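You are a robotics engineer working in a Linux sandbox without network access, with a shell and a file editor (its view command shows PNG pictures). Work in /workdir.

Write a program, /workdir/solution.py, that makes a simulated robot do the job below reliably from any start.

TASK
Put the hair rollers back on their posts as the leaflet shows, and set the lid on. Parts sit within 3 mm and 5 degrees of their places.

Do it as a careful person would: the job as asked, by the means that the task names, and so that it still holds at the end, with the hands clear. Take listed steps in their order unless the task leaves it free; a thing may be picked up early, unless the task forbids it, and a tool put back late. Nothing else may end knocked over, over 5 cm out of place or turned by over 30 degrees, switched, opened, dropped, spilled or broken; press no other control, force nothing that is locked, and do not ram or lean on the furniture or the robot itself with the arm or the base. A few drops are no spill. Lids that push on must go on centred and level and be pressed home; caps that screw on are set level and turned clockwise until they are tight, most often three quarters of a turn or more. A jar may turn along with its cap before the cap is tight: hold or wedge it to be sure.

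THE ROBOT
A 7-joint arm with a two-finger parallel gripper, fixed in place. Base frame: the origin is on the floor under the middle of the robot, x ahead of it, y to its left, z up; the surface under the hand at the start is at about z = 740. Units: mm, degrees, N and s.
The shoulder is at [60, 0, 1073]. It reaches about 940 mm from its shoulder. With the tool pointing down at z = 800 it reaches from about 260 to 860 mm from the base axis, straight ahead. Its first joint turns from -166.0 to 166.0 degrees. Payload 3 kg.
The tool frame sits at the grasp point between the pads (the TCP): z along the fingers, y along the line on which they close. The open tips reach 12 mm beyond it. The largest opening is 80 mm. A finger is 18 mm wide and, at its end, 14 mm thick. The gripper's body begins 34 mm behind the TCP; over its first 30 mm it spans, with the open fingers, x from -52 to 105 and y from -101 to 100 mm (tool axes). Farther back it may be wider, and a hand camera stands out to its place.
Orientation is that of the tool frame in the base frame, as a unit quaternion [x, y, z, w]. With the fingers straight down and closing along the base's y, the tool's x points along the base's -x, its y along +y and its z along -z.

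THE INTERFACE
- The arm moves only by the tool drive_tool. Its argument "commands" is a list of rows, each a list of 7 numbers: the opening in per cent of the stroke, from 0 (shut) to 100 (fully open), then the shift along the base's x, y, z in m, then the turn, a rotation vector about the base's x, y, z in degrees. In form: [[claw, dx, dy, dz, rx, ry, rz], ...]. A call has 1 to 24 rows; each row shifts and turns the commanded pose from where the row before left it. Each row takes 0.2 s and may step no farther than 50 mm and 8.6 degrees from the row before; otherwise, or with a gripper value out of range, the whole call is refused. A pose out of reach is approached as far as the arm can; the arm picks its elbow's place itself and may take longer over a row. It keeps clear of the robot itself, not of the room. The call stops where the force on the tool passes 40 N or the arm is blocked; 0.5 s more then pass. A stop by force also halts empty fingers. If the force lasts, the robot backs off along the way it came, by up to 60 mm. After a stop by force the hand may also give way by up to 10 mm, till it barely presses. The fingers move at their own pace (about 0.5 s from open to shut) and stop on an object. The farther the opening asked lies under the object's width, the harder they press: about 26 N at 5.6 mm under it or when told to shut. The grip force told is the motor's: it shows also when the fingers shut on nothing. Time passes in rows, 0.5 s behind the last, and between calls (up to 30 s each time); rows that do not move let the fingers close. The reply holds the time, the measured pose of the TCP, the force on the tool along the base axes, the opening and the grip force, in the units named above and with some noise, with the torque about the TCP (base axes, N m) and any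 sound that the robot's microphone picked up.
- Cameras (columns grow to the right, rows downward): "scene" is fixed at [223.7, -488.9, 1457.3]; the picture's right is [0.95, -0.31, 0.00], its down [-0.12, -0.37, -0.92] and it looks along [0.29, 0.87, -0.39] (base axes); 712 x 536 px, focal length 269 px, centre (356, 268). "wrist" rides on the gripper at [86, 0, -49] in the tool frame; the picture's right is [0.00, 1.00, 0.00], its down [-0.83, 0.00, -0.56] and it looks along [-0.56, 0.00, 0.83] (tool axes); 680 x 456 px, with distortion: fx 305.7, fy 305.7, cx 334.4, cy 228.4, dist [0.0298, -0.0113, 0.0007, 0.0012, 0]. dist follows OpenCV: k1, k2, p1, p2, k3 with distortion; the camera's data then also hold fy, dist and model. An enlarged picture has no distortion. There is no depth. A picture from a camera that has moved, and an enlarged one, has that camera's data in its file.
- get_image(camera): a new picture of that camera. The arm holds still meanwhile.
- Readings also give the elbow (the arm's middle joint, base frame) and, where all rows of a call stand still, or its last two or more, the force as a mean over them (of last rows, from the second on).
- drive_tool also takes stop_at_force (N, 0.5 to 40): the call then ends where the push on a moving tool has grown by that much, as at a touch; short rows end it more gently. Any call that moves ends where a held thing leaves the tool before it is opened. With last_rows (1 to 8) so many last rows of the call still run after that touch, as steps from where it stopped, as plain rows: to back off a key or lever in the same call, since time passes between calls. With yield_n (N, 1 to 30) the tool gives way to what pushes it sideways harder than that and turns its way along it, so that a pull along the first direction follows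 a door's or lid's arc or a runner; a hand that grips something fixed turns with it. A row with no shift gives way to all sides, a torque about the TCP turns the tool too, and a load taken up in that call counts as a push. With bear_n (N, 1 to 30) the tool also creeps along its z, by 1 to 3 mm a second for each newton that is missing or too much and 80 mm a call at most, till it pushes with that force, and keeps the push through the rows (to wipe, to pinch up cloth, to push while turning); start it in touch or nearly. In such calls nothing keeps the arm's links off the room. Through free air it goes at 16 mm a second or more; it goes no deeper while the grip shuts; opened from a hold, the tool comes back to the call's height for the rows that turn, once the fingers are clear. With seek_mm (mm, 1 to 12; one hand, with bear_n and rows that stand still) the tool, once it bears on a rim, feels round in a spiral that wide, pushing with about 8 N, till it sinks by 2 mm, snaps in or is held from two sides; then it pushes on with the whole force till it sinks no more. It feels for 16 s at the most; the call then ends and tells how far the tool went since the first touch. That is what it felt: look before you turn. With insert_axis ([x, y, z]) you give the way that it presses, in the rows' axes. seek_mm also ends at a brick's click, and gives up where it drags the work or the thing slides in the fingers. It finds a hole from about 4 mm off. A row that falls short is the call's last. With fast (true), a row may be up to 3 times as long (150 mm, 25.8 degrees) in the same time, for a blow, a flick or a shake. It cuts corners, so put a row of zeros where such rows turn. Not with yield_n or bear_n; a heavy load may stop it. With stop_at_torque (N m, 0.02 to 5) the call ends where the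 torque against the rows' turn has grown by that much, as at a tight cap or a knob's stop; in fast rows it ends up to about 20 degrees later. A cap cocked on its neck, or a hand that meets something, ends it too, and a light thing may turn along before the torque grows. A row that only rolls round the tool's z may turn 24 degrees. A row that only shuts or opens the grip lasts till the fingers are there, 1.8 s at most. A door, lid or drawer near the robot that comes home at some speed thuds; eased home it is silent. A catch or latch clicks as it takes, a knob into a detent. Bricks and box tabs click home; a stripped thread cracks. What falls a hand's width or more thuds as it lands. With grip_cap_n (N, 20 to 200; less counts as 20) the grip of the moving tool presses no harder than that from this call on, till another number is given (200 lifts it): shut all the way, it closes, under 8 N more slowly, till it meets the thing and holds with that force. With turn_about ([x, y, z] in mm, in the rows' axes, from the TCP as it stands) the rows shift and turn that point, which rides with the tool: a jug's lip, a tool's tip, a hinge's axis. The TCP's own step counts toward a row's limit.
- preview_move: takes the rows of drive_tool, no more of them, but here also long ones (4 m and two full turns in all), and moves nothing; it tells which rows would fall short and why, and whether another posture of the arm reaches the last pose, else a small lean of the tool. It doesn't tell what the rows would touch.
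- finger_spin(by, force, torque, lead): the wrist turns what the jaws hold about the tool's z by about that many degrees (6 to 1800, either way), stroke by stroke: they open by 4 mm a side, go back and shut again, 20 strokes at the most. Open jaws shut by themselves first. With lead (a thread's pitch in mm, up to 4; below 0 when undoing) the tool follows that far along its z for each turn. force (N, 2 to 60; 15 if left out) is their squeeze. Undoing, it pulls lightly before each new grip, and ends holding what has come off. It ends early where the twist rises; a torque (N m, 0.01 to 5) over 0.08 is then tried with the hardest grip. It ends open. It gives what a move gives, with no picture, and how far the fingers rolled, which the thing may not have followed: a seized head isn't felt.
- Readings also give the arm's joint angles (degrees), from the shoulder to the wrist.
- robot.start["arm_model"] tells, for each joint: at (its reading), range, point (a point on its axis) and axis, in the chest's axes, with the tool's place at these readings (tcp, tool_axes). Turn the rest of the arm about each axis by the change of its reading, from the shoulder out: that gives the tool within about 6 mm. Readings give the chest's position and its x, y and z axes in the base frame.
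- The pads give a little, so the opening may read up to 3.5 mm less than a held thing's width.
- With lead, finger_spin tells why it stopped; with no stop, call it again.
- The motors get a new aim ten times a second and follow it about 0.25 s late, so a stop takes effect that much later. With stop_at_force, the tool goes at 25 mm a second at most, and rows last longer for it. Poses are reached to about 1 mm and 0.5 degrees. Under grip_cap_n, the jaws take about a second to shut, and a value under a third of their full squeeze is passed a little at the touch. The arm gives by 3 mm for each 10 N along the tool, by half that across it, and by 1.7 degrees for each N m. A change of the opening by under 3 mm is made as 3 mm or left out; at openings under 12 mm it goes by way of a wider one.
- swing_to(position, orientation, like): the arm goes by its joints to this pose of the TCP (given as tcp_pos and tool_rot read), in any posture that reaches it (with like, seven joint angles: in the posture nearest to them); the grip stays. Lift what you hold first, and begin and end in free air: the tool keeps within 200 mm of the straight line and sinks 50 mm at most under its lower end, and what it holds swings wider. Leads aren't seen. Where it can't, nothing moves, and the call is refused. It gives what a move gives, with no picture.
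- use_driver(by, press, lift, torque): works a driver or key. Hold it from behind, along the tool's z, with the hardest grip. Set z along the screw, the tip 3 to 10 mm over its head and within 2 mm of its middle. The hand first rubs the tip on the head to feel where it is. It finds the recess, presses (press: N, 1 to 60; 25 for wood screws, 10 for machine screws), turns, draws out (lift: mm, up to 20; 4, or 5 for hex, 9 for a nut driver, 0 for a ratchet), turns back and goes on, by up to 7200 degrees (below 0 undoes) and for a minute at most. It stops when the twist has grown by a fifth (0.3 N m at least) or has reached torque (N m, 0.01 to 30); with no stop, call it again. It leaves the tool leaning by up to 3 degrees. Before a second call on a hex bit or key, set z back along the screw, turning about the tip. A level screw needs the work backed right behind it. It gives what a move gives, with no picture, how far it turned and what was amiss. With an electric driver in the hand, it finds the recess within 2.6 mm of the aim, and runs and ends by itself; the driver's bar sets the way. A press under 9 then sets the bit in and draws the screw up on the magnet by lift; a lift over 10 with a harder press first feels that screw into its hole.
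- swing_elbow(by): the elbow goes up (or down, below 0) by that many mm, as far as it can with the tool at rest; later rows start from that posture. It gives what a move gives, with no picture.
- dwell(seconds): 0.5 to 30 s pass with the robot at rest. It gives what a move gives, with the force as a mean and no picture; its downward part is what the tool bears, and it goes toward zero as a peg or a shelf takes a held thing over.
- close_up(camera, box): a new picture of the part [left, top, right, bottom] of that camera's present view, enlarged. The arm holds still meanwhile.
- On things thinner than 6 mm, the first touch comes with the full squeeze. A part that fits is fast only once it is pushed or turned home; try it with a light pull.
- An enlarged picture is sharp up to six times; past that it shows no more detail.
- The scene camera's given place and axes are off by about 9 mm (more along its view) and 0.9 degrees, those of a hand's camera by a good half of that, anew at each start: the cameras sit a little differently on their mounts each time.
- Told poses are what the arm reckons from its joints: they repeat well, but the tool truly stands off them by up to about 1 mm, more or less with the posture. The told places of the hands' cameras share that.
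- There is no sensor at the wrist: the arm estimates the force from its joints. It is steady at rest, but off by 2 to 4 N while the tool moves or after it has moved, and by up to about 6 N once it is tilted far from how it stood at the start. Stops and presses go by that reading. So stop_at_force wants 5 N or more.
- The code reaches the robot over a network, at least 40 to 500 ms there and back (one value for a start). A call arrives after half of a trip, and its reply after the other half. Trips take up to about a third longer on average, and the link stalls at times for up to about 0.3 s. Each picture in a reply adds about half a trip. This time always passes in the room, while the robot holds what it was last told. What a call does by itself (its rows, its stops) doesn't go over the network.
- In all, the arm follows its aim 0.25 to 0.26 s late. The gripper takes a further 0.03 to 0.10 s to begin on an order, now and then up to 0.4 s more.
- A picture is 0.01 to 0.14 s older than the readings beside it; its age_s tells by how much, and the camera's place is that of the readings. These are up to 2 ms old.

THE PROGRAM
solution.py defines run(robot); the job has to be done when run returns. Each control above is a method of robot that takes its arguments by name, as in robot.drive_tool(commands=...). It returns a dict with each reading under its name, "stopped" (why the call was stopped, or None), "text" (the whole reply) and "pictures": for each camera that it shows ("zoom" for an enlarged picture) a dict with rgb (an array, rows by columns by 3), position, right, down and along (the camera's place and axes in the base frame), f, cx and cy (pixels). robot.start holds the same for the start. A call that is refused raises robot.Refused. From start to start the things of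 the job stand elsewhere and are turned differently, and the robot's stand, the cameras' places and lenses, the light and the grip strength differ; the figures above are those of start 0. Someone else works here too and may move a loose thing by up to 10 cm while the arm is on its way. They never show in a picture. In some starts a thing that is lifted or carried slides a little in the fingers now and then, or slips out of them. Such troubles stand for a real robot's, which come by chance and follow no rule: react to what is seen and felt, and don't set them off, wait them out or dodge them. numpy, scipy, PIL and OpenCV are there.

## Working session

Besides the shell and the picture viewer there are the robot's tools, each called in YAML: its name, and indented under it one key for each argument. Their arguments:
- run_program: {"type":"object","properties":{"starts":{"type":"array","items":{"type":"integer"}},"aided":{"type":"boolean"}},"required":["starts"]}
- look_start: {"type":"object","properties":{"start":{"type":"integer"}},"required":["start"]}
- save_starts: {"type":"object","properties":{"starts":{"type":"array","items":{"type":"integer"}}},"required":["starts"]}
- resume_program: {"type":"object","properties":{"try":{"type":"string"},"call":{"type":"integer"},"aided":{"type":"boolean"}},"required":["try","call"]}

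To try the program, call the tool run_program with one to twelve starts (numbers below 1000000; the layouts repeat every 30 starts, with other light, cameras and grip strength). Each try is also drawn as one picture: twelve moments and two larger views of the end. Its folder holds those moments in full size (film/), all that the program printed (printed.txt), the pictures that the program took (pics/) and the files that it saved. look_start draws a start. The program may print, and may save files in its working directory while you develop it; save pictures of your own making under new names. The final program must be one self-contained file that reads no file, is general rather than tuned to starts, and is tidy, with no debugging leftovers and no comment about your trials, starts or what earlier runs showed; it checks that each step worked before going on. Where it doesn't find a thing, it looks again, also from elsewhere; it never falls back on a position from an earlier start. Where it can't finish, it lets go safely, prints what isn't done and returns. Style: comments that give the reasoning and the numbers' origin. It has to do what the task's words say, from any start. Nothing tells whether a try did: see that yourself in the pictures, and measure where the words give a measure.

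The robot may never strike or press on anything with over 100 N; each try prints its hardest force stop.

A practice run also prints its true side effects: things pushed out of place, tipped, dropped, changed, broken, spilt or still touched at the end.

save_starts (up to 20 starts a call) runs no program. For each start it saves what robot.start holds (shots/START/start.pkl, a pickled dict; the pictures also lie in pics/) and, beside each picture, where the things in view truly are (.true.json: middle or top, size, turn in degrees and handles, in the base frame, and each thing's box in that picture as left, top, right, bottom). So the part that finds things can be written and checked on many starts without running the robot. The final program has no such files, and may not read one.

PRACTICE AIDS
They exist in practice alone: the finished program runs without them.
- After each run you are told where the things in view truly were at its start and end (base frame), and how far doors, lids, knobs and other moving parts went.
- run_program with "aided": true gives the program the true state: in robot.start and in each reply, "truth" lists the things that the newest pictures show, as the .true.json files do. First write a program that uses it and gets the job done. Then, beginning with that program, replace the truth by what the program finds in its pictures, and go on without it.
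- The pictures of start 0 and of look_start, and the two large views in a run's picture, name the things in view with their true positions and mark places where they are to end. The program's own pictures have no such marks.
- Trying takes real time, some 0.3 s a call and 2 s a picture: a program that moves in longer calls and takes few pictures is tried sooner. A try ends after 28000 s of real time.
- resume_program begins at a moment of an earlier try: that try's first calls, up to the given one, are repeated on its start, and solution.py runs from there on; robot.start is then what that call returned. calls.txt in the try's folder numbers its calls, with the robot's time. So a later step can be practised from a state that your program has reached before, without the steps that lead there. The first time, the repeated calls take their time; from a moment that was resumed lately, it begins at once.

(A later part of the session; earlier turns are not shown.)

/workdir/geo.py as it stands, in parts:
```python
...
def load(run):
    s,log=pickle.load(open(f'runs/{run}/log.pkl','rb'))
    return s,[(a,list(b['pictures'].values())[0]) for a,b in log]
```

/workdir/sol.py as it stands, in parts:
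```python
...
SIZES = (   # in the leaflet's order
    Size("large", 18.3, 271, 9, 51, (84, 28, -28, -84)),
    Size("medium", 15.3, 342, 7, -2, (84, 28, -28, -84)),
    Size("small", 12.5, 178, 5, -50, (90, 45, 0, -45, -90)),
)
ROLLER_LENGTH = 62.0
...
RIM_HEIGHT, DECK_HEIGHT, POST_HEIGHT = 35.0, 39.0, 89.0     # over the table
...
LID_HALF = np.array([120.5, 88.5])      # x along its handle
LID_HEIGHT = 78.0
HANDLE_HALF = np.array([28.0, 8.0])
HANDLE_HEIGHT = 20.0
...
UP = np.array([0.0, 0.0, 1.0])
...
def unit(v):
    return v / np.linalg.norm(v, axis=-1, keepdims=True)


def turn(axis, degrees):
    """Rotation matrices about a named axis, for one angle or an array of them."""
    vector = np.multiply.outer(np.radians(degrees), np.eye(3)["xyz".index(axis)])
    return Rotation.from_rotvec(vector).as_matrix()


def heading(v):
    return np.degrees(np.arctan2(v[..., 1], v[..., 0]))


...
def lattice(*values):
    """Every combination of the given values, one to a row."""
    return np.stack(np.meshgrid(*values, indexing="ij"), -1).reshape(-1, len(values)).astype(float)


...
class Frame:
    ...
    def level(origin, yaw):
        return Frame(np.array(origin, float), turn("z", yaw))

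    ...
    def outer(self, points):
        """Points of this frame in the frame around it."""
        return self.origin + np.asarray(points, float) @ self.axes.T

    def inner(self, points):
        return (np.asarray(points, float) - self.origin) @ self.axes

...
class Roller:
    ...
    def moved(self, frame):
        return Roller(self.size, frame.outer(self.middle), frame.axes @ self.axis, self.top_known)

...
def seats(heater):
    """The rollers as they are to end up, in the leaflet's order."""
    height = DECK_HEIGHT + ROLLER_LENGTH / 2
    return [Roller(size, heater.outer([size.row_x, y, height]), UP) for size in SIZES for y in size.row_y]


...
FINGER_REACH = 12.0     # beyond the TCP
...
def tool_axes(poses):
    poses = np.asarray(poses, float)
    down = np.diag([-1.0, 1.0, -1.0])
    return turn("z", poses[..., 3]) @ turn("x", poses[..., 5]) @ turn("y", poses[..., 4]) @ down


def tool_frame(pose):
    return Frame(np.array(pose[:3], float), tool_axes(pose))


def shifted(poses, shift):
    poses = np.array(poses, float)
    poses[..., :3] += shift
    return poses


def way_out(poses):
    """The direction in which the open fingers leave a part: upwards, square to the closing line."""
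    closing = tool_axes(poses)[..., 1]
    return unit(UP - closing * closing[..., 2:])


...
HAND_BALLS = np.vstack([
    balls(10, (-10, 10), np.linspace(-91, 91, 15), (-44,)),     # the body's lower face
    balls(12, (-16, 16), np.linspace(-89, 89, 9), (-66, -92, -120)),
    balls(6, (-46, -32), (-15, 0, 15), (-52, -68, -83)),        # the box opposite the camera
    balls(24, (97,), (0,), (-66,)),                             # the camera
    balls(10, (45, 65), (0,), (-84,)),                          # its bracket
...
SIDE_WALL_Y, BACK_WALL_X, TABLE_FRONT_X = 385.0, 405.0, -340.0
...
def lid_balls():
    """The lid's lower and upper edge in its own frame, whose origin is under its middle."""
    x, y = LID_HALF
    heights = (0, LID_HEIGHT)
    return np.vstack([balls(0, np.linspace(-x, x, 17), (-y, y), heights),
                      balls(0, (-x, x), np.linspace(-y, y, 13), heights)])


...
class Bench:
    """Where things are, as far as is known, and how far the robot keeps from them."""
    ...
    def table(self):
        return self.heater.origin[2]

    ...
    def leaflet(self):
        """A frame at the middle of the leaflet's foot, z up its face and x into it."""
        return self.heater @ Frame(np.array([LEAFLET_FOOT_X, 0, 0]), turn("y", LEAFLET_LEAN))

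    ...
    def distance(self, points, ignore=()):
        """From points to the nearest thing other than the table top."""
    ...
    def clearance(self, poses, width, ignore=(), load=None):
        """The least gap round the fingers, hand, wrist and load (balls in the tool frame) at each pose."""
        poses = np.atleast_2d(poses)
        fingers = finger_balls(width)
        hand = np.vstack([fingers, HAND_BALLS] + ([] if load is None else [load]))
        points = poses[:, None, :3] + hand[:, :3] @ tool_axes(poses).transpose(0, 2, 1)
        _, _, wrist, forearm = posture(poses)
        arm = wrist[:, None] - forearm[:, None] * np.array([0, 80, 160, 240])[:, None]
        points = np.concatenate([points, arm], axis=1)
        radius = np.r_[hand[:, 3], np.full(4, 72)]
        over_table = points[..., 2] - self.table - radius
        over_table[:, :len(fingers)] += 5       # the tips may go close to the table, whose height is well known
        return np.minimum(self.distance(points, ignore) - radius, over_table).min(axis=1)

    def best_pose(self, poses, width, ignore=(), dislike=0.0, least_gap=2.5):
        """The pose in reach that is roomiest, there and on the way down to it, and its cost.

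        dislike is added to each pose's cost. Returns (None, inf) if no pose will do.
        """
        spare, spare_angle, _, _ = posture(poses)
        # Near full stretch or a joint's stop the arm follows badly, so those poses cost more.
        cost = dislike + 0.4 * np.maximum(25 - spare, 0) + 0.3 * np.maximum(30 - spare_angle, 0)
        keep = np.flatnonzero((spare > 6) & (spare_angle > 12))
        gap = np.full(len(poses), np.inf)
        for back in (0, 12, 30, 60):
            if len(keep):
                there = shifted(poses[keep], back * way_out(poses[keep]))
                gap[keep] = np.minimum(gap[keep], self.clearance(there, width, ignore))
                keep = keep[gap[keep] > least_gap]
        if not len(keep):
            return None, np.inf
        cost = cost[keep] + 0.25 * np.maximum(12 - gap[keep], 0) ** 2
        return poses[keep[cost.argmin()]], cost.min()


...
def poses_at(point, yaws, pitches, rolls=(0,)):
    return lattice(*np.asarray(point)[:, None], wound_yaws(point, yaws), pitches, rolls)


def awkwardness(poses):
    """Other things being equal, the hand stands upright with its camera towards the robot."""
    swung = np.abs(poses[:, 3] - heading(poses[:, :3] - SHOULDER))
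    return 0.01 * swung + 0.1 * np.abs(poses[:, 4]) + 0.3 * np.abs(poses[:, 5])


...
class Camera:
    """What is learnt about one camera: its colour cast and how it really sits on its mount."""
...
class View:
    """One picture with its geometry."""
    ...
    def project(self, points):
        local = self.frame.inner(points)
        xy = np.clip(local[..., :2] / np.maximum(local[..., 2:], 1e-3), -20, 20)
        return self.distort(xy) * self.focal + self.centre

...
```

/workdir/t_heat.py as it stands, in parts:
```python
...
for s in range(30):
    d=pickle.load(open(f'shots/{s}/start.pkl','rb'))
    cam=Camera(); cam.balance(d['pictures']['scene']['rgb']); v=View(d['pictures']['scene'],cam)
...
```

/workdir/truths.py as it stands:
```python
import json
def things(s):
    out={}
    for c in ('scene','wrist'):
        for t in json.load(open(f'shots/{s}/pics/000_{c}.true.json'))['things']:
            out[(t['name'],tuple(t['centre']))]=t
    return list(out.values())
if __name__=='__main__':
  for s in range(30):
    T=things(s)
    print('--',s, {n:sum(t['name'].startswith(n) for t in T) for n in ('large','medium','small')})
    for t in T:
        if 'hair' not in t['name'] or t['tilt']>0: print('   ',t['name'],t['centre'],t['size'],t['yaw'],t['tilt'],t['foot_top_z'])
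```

```bash
cd /workdir; python3 - <<'E'
s=open('src/30_plan.py').read()
s=s.replace('''        over_table[:, :len(fingers)] += 5       # the tips may go close to the table, whose height is well known
        return np.minimum(self.distance(points, ignore) - radius, over_table).min(axis=1)
''','''        # The table's height is well known, so the finger tips need only 1.5 mm over it.
        tips = over_table[:, :len(fingers)]
        tips[tips > 1.5] = np.inf
        over_table[:, len(fingers) + len(HAND_BALLS):len(hand)] = np.inf    # a load may be set down on it
        return np.minimum(self.distance(points, ignore) - radius, over_table).min(axis=1)
''')
s=s.replace('''    def best_pose(self, poses, width, ignore=(), dislike=0.0, least_gap=2.5):''','''    def best_pose(self, poses, width, ignore=(), dislike=0.0, load=None, least_gap=2.5):''')
s=s.replace("self.clearance(there, width, ignore))","self.clearance(there, width, ignore, load))")
s=s.replace("cost = dislike + 0.4 * np.maximum(25 - spare, 0) + 0.3 * np.maximum(30 - spare_angle, 0)","cost = dislike + awkwardness(poses) + 0.4 * np.maximum(25 - spare, 0) + 0.3 * np.maximum(30 - spare_angle, 0)")
open('src/30_plan.py','w').write(s)
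E
cat > src/35_grasp.py <<'E'
# ---------------------------------------------------------------------------------
# Grasps and places
# ---------------------------------------------------------------------------------

GRIP_DEPTH = 8.0    # under a roller's top: the pads cover its cap, and only the slim tips go between neighbours
TAKE_GAP, LEAVE_GAP = 6.0, 3.0      # between a pad and the part, on the way to it and from it
ALL_ROUND = np.arange(0, 360, 7.5)
PITCHES = (0, 10, -10, 20, -20, 30, 40, 46)     # lowered by over 20 degrees the camera is the hand's lowest part
STAND_PITCH = 45.0  # half the quarter turn that stands a roller up


@dataclass
class Grasp:
    pose: np.ndarray
    span: float     # the part's width between the pads
    cost: float


def cheapest(grasps):
    return min((grasp for grasp in grasps if grasp.pose is not None), key=lambda grasp: grasp.cost, default=None)


def top_grasp(bench, roller, pitches, gap=TAKE_GAP, ignore=()):
    """For a roller that stands, on the table or on its post."""
    span = 2 * roller.size.radius
    poses = poses_at(roller.middle + UP * (ROLLER_LENGTH / 2 - GRIP_DEPTH), ALL_ROUND, pitches)
    pose, cost = bench.best_pose(poses, span + 2 * gap, [roller, *ignore])
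    return cheapest([Grasp(pose, span, cost)])


def mounting_grasp(bench, roller, seat):
    """A grasp whose pitch also suits the post, since the roller keeps its tilt in the fingers."""
    options = []
    for pitch in PITCHES:
        take = top_grasp(bench, roller, (pitch,))
        leave = take and top_grasp(bench, seat, (pitch,), LEAVE_GAP, [roller])
        if leave:
            options.append(Grasp(take.pose, take.span, take.cost + leave.cost))
    return cheapest(options)


def raised(poses, lifts):
    """Each pose drawn back by each lift, which keeps the finger tips off the table; and those lifts."""
    return (np.vstack([shifted(poses, lift * way_out(poses)) for lift in lifts]), np.repeat(lifts, len(poses)))


def standing_up_poses(roller):
    """Across a lying roller's cap, slanted towards its hole."""
    point = roller.top - 12 * roller.axis
    return raised(poses_at(point, [heading(roller.axis)], (STAND_PITCH - 3, STAND_PITCH), (-6, 0, 6)), (1, 3, 5))


def standing_up_grasp(bench, roller, ignore=()):
    poses, lifts = standing_up_poses(roller)
    span = 2 * roller.size.radius
    pose, cost = bench.best_pose(poses, span + 2 * TAKE_GAP, [roller, *ignore], 0.5 * lifts)
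    return cheapest([Grasp(pose, span, cost)])


def carrying_grasp(bench, roller, ignore=()):
    """Any grasp that gets a roller out of where it is: from above, across it, or by its two ends."""
    if not roller.lying:
        return top_grasp(bench, roller, PITCHES, ignore=ignore)
    along = heading(roller.axis) + np.array([0, 180])
    pitches = (-20, -10, 0, 10, 20, 30, 38, 45)
    across = [poses_at(roller.middle + shift * roller.axis, along, pitches, np.arange(-21, 22, 7))
              for shift in (0, -10, 10, -20, 20)]
    families = ((np.vstack(across), 2 * roller.size.radius, 0),
                (poses_at(roller.middle, along + 90, pitches), ROLLER_LENGTH, 6))
    options = []
    for poses, span, dislike in families:
        poses, lifts = raised(poses, (0, 3, 6))
        off_middle = np.abs((poses[:, :3] - roller.middle) @ roller.axis)
        pose, cost = bench.best_pose(poses, span + 2 * TAKE_GAP, [roller, *ignore], dislike + 0.5 * lifts + 0.1 * off_middle)
        options.append(Grasp(pose, span, cost))
    return cheapest(options)


def holding_poses(held, middle, yaws, lying=False):
    """Poses that put a held roller (in the tool frame) at middle, upright or level."""
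    x, y, z = held.axis * [-1, 1, -1]       # as the hand holds it with all angles zero
    if not lying:
        sign = 1 if held.top_known else np.sign(z)
        pitch, roll = np.degrees([np.arctan2(-sign * x, sign * z), np.arctan2(sign * y, np.hypot(x, z))])
    elif abs(y) < 0.7:
        pitch, roll = np.degrees(np.arctan(z / x)), 0
    else:
        pitch, roll = 0, -np.degrees(np.arctan(z / y))
    poses = poses_at(middle, yaws, (pitch,), (roll,))
    return shifted(poses, -tool_axes(poses) @ held.middle)


def free_spots(bench, near):
    """Places on the table with room round them, the nearest and roomiest first."""
    spots = bench.heater.outer(lattice(np.arange(TABLE_FRONT_X + 90, 160, 30), np.arange(-330, 241, 30), (20,)))
    room = bench.distance(spots)
    cost = 0.1 * np.linalg.norm(spots - near, axis=1) - np.minimum(room, 110)
    return [spots[n] - 20 * UP for n in np.argsort(cost) if room[n] > 45]


def spot_to_stand(bench, held, span, near):
    """The pose in which to stand the held roller on the table."""
    options = []
    for spot in free_spots(bench, near)[:40]:
        poses = holding_poses(held, spot + UP * ROLLER_LENGTH / 2, ALL_ROUND[::2])
        pose, cost = bench.best_pose(poses, span + 2 * TAKE_GAP, least_gap=4)
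        if pose is not None:
            options.append(Grasp(pose, span, cost))
        if len(options) == 5:
            break
    return cheapest(options)


def spot_to_lay(bench, held, span, near):
    """The pose in which to lay the held roller down, turned so that it can then be stood up."""
    options = []
    for spot in free_spots(bench, near)[:40]:
        poses = holding_poses(held, spot + UP * (held.size.radius + 0.5), ALL_ROUND[::3], lying=True)
        for pose in poses:
            pose, cost = bench.best_pose(np.array([shifted(pose, lift * UP) for lift in (0, 2, 4)]),
                                         span + 2 * LEAVE_GAP, dislike=np.array([0, 4, 8]))
            after = pose is not None and standing_up_grasp(bench, held.moved(tool_frame(pose)))
            if after:
                options.append(Grasp(pose, span, cost + 2 * after.cost))
        if len(options) >= 25:
            break
    return cheapest(options)


HANDLE_GRIP = LID_HEIGHT + HANDLE_HEIGHT - 4    # the slanted finger tips stay 1 mm over the lid
HANDLE_SPAN = 2 * HANDLE_HALF[1]


def lid_seat(heater):
    return heater @ Frame.level([0, 0, RIM_HEIGHT], 90)


def handle_pose(bench, lid, pitches):
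    poses = poses_at(lid.outer(HANDLE_GRIP * UP), lid.yaw + np.array([0, 180]), pitches)
    return bench.best_pose(poses, HANDLE_SPAN + 2 * TAKE_GAP, ["lid"], least_gap=8)


def lid_grasp(bench, lid):
    """A grasp across the handle whose pitch suits both the lid's place and the heater."""
    options = []
    for pitch in (0, 8, -8, 16, -14, 24, 32):
        (pose, take), (_, leave) = handle_pose(bench, lid, (pitch,)), handle_pose(bench, lid_seat(bench.heater), (pitch,))
        if np.isfinite(take + leave):
            options.append(Grasp(pose, HANDLE_SPAN, take + leave))
    return cheapest(options)


def lid_drag(bench):
    """How to slide a lid whose handle is out of reach: the pose that presses on its top, and the shift."""
    lid, edge = bench.lid, lid_balls()[:, :3]
    shifts = lattice(np.arange(-180, 1, 20), np.arange(-60, 1, 15), (0,)) @ bench.heater.axes.T
    options = []
    for shift in sorted(shifts, key=np.linalg.norm)[1:]:
        goal = Frame(lid.origin + shift, lid.axes)
        gaps = [bench.distance(lid.outer(edge) + part * shift, ["lid"]).min() for part in (0, 0.3, 0.6, 1)]
        over_edge = bench.heater.inner(goal.outer(edge))[:, 0].min() < TABLE_FRONT_X + 10
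        grasp = None if over_edge or min(gaps[1:]) < min(gaps[0] - 1, 15) else lid_grasp(bench, goal)
        if grasp:
            # Pulled by a point ahead of its middle, the lid trails without turning.
            point = lid.outer(LID_HEIGHT * UP) + 85 * unit(shift) + FINGER_REACH * UP
            pose, cost = bench.best_pose(poses_at(point, ALL_ROUND, (0, 10, 20, 30, 40)), 0, ["lid"], least_gap=8)
            if pose is not None and (np.abs(lid.inner(point)[:2]) < LID_HALF - 15).all():
                options.append((cost + 2 * grasp.cost + 0.03 * np.linalg.norm(shift), pose, shift))
    return min(options, key=lambda option: option[0])[1:] if options else None


E
cat src/[0-9]*.py > sol.py
cat >> truths.py <<'E'
HY={0:330,1:380,2:380,3:430,4:330,5:380,6:380,8:430,9:430,10:430,11:380,12:430,13:330,14:430,15:480,16:330,18:330,19:430,20:330,21:430,22:330,24:330,25:330,26:430,27:380,28:430,29:330}
HEAT={k:(635,y,0) for k,y in HY.items()}; HEAT.update({7:(428,541,45),23:(357,612,45),17:(80,635,90)})
E
cat > t_plan.py <<'E'
from sol import *
from truths import *
import time,sys
def bench_of(s):
    x,y,a=HEAT[s]; b=Bench(Frame.level([x,y,740],a))
    for t in things(s):
        if 'hair' in t['name']:
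            sz=[z for z in SIZES if t['name'].startswith(z.name)][0]
            c=np.array(t['centre'],float)
            if t['tilt']: c[2]=740+sz.radius
            b.loose.append(Roller(sz,c,turn('z',t['yaw']-90)[:,0] if t['tilt'] else UP))
        if 'lid' in t['name']: b.lid=Frame.level([*t['centre'][:2],740],t['yaw'])
    return b
if __name__=='__main__':
  for s in (map(int,sys.argv[1:]) if sys.argv[1:] else range(30)):
    b=bench_of(s); out=[]; t0=time.time()
    for n,seat in enumerate(seats(b.heater)):
        c=[r for r in b.loose if r.size is seat.size]
        g=[(mounting_grasp(b,r,seat),r) for r in c if r.upright]; g=[x for x in g if x[0]]
        if g:
            G,r=min(g,key=lambda x:x[0].cost)
            if G.cost>14 or abs(G.pose[4])>20: out.append(f'{n}:p{G.pose[4]:.0f}c{G.cost:.0f}')
        else:
            r=c[0]
            if r.upright: out.append(f'{n}:NOSTAND {b.heater.inner(r.middle).round()}')
            else:
                G=standing_up_grasp(b,r); C=carrying_grasp(b,r)
                out.append(f'{n}:L '+(f'su{G.cost:.0f} ' if G else '')+(f'[{C.pose[4]:.0f},{C.pose[5]:.0f},{"end" if C.span>60 else "x"},c{C.cost:.0f}]' if C else f'NONE {b.heater.inner(r.middle).round()}'))
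        b.loose.remove(r); b.filled.add(n)
    G=lid_grasp(b,b.lid)
    if G: out.append(f'lid p{G.pose[4]:.0f} c{G.cost:.0f}')
    else:
        D=lid_drag(b); out.append(f'drag {D and (D[0][3:].round(),D[1].round())} {b.heater.inner(b.lid.origin).round()}')
    print(s,' '.join(out),f'{time.time()-t0:.0f}s',flush=True)
E
python3 t_plan.py
```

```text
0 3:NOSTAND [ 284. -197.   31.] 7:L [0,0,x,c7] 12:L [0,0,x,c2] lid p0 c1 13s
1 7:L [20,0,x,c7] 12:L [0,0,x,c2] drag (array([188.,  20.,   0.]), array([-160.,    0.,    0.])) [ 63. 232.   0.] 16s
2 7:L [0,-7,x,c5] 12:L su18 [0,0,x,c2] lid p0 c1 15s
3 7:L [10,0,x,c1] 12:L [0,0,x,c2] lid p32 c19 14s
4 7:L [10,0,x,c5] 12:L [10,0,x,c6] lid p-14 c4 15s
5 7:L [0,7,x,c6] 12:L [0,0,x,c2] drag (array([180.,  10.,   0.]), array([-120.,    0.,    0.])) [ -6. 258.   0.] 16s
6 7:L [0,0,x,c2] 12:L [0,0,x,c2] drag (array([188.,  20.,   0.]), array([-140.,  -30.,    0.])) [ 30. 272.   0.] 20s
7 7:L [0,0,end,c7] 12:L [0,0,x,c2] lid p0 c1 16s
8 3:NOSTAND [ 245. -213.   31.] 7:L [-20,0,x,c6] 12:L [0,0,x,c2] drag (array([232.,  20.,   0.]), array([-180.,  -15.,    0.])) [  9. 258.   0.] 15s
9 7:L [0,0,x,c6] 12:L [0,0,x,c2] drag (array([202.,  20.,   0.]), array([-180.,  -15.,    0.])) [-11. 257.   0.] 15s
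10 7:L [0,0,x,c1] 12:L su30 [0,0,x,c2] drag (array([218.,  20.,   0.]), array([-160.,  -45.,    0.])) [-14. 283.   0.] 18s
11 3:NOSTAND [ 236. -208.   31.] 7:L [-10,0,end,c19] 12:L su26 [0,0,x,c2] drag (array([180.,  10.,   0.]), array([-120.,  -15.,    0.])) [  4. 259.   0.] 14s
12 7:L [0,0,end,c14] 12:L [0,0,x,c2] drag (array([202.,  20.,   0.]), array([-140.,  -45.,    0.])) [-12. 272.   0.] 17s
13 7:L [20,0,end,c19] 12:L [0,0,x,c2] lid p-14 c4 15s
14 7:L [-10,0,x,c3] 12:L [0,0,x,c2] drag (array([195.,  10.,   0.]), array([-120.,  -30.,    0.])) [-41. 259.   0.] 16s
15 6:NOSTAND [139. -48.  31.] 7:L [38,0,x,c10] 12:L [0,0,x,c2] drag (array([225.,  20.,   0.]), array([-140.,  -30.,    0.])) [-62. 261.   0.] 13s
16 7:L [10,0,x,c2] 12:L [10,0,x,c3] lid p32 c8 14s
17 7:L [38,0,end,c19] 12:L [0,0,x,c2] lid p0 c1 13s
18 7:L NONE [ 243. -221.   15.] 12:L su8 [0,0,x,c2] lid p0 c2 13s
19 7:L [-10,0,x,c6] 12:L su24 [0,0,x,c2] drag (array([225.,  20.,   0.]), array([-180.,    0.,    0.])) [ -4. 258.   0.] 13s
20 3:NOSTAND [ 273. -199.   31.] 7:L [0,0,x,c0] 12:L su8 [0,0,x,c2] lid p32 c13 12s
21 7:L [-20,0,x,c4] 12:L [0,0,x,c2] drag (array([210.,  20.,   0.]), array([-180.,    0.,    0.])) [  9. 242.   0.] 14s
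22 7:L [10,0,x,c4] 12:L [0,0,x,c2] lid p24 c7 14s
23 7:L [30,7,x,c15] 12:L [0,0,x,c2] lid p-14 c4 13s
24 7:L [0,7,x,c5] 12:L su8 [0,0,x,c2] lid p32 c11 14s
25 7:L [0,0,x,c0] 12:L su8 [0,0,x,c2] lid p32 c13 15s
26 7:L [10,0,x,c2] 12:L [0,0,x,c2] drag (array([218.,  20.,   0.]), array([-180.,    0.,    0.])) [  2. 249.   0.] 15s
27 7:L [45,0,end,c13] 12:L [0,0,x,c2] drag (array([180.,  20.,   0.]), array([-140.,  -30.,    0.])) [ 38. 261.   0.] 18s
28 7:L [10,0,end,c8] 12:L su8 [0,0,x,c2] drag (array([188.,  10.,   0.]), array([-120.,  -30.,    0.])) [-53. 259.   0.] 21s
29 7:L NONE [ 108. -353.   15.] 12:L [0,0,x,c2] lid p32 c8 16s
```

```bash
cd /workdir; cat > t_over.py <<'E'
from t_plan import *
import pickle
ims=[]
for s in map(int,sys.argv[2:]):
    d=pickle.load(open(f'shots/{s}/start.pkl','rb')); b=bench_of(s)
    v=View(d['pictures'][sys.argv[1]],Camera()); K=3
    im=cv2.resize(v.rgb.astype(np.uint8),None,fx=K,fy=K,interpolation=cv2.INTER_CUBIC)
    def poly(P,col): cv2.polylines(im,[((v.project(P)+.5)*K).astype(np.int32)],True,col,1)
    poly(b.leaflet().outer([[0,-210,0],[0,210,0],[0,210,297],[0,-210,297]]),(255,0,0))
    poly(b.heater.outer([[-93,-125,35],[93,-125,35],[93,125,35],[-93,125,35]]),(255,0,0))
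    poly(b.heater.outer([[-44,-391,0],[134,-391,0],[134,-391,72],[-44,-391,72]]),(255,0,0))
    poly(b.heater.outer([[-340,385,0],[405,385,0],[405,-500,0],[-340,-500,0]]),(0,255,0))
    P=b.heater.outer([[210,-210,0],[210,210,0],[335,-210,269],[-93,-125,0],[134,-391,0],[300,-250,0]]); uv=v.project(P)*K
    c=(uv.min(0)+uv.max(0))/2; h=max((uv.max(0)-uv.min(0)).max()/2*1.1,150)
    M=np.float32([[225/h,0,225-c[0]*225/h],[0,225/h,225-c[1]*225/h]])
    o=cv2.warpAffine(cv2.GaussianBlur(im,(0,0),max(h/450,.3)),M,(450,450)); cv2.putText(o,str(s),(5,25),0,.9,(255,255,0),2); ims.append(o)
cv2.imwrite('v/c.png',np.vstack([np.hstack(ims[i:i+3]) for i in range(0,len(ims),3)])[...,::-1])
E
python3 t_over.py scene 0 8 11 15 18 20
```

```text
(no output)
```

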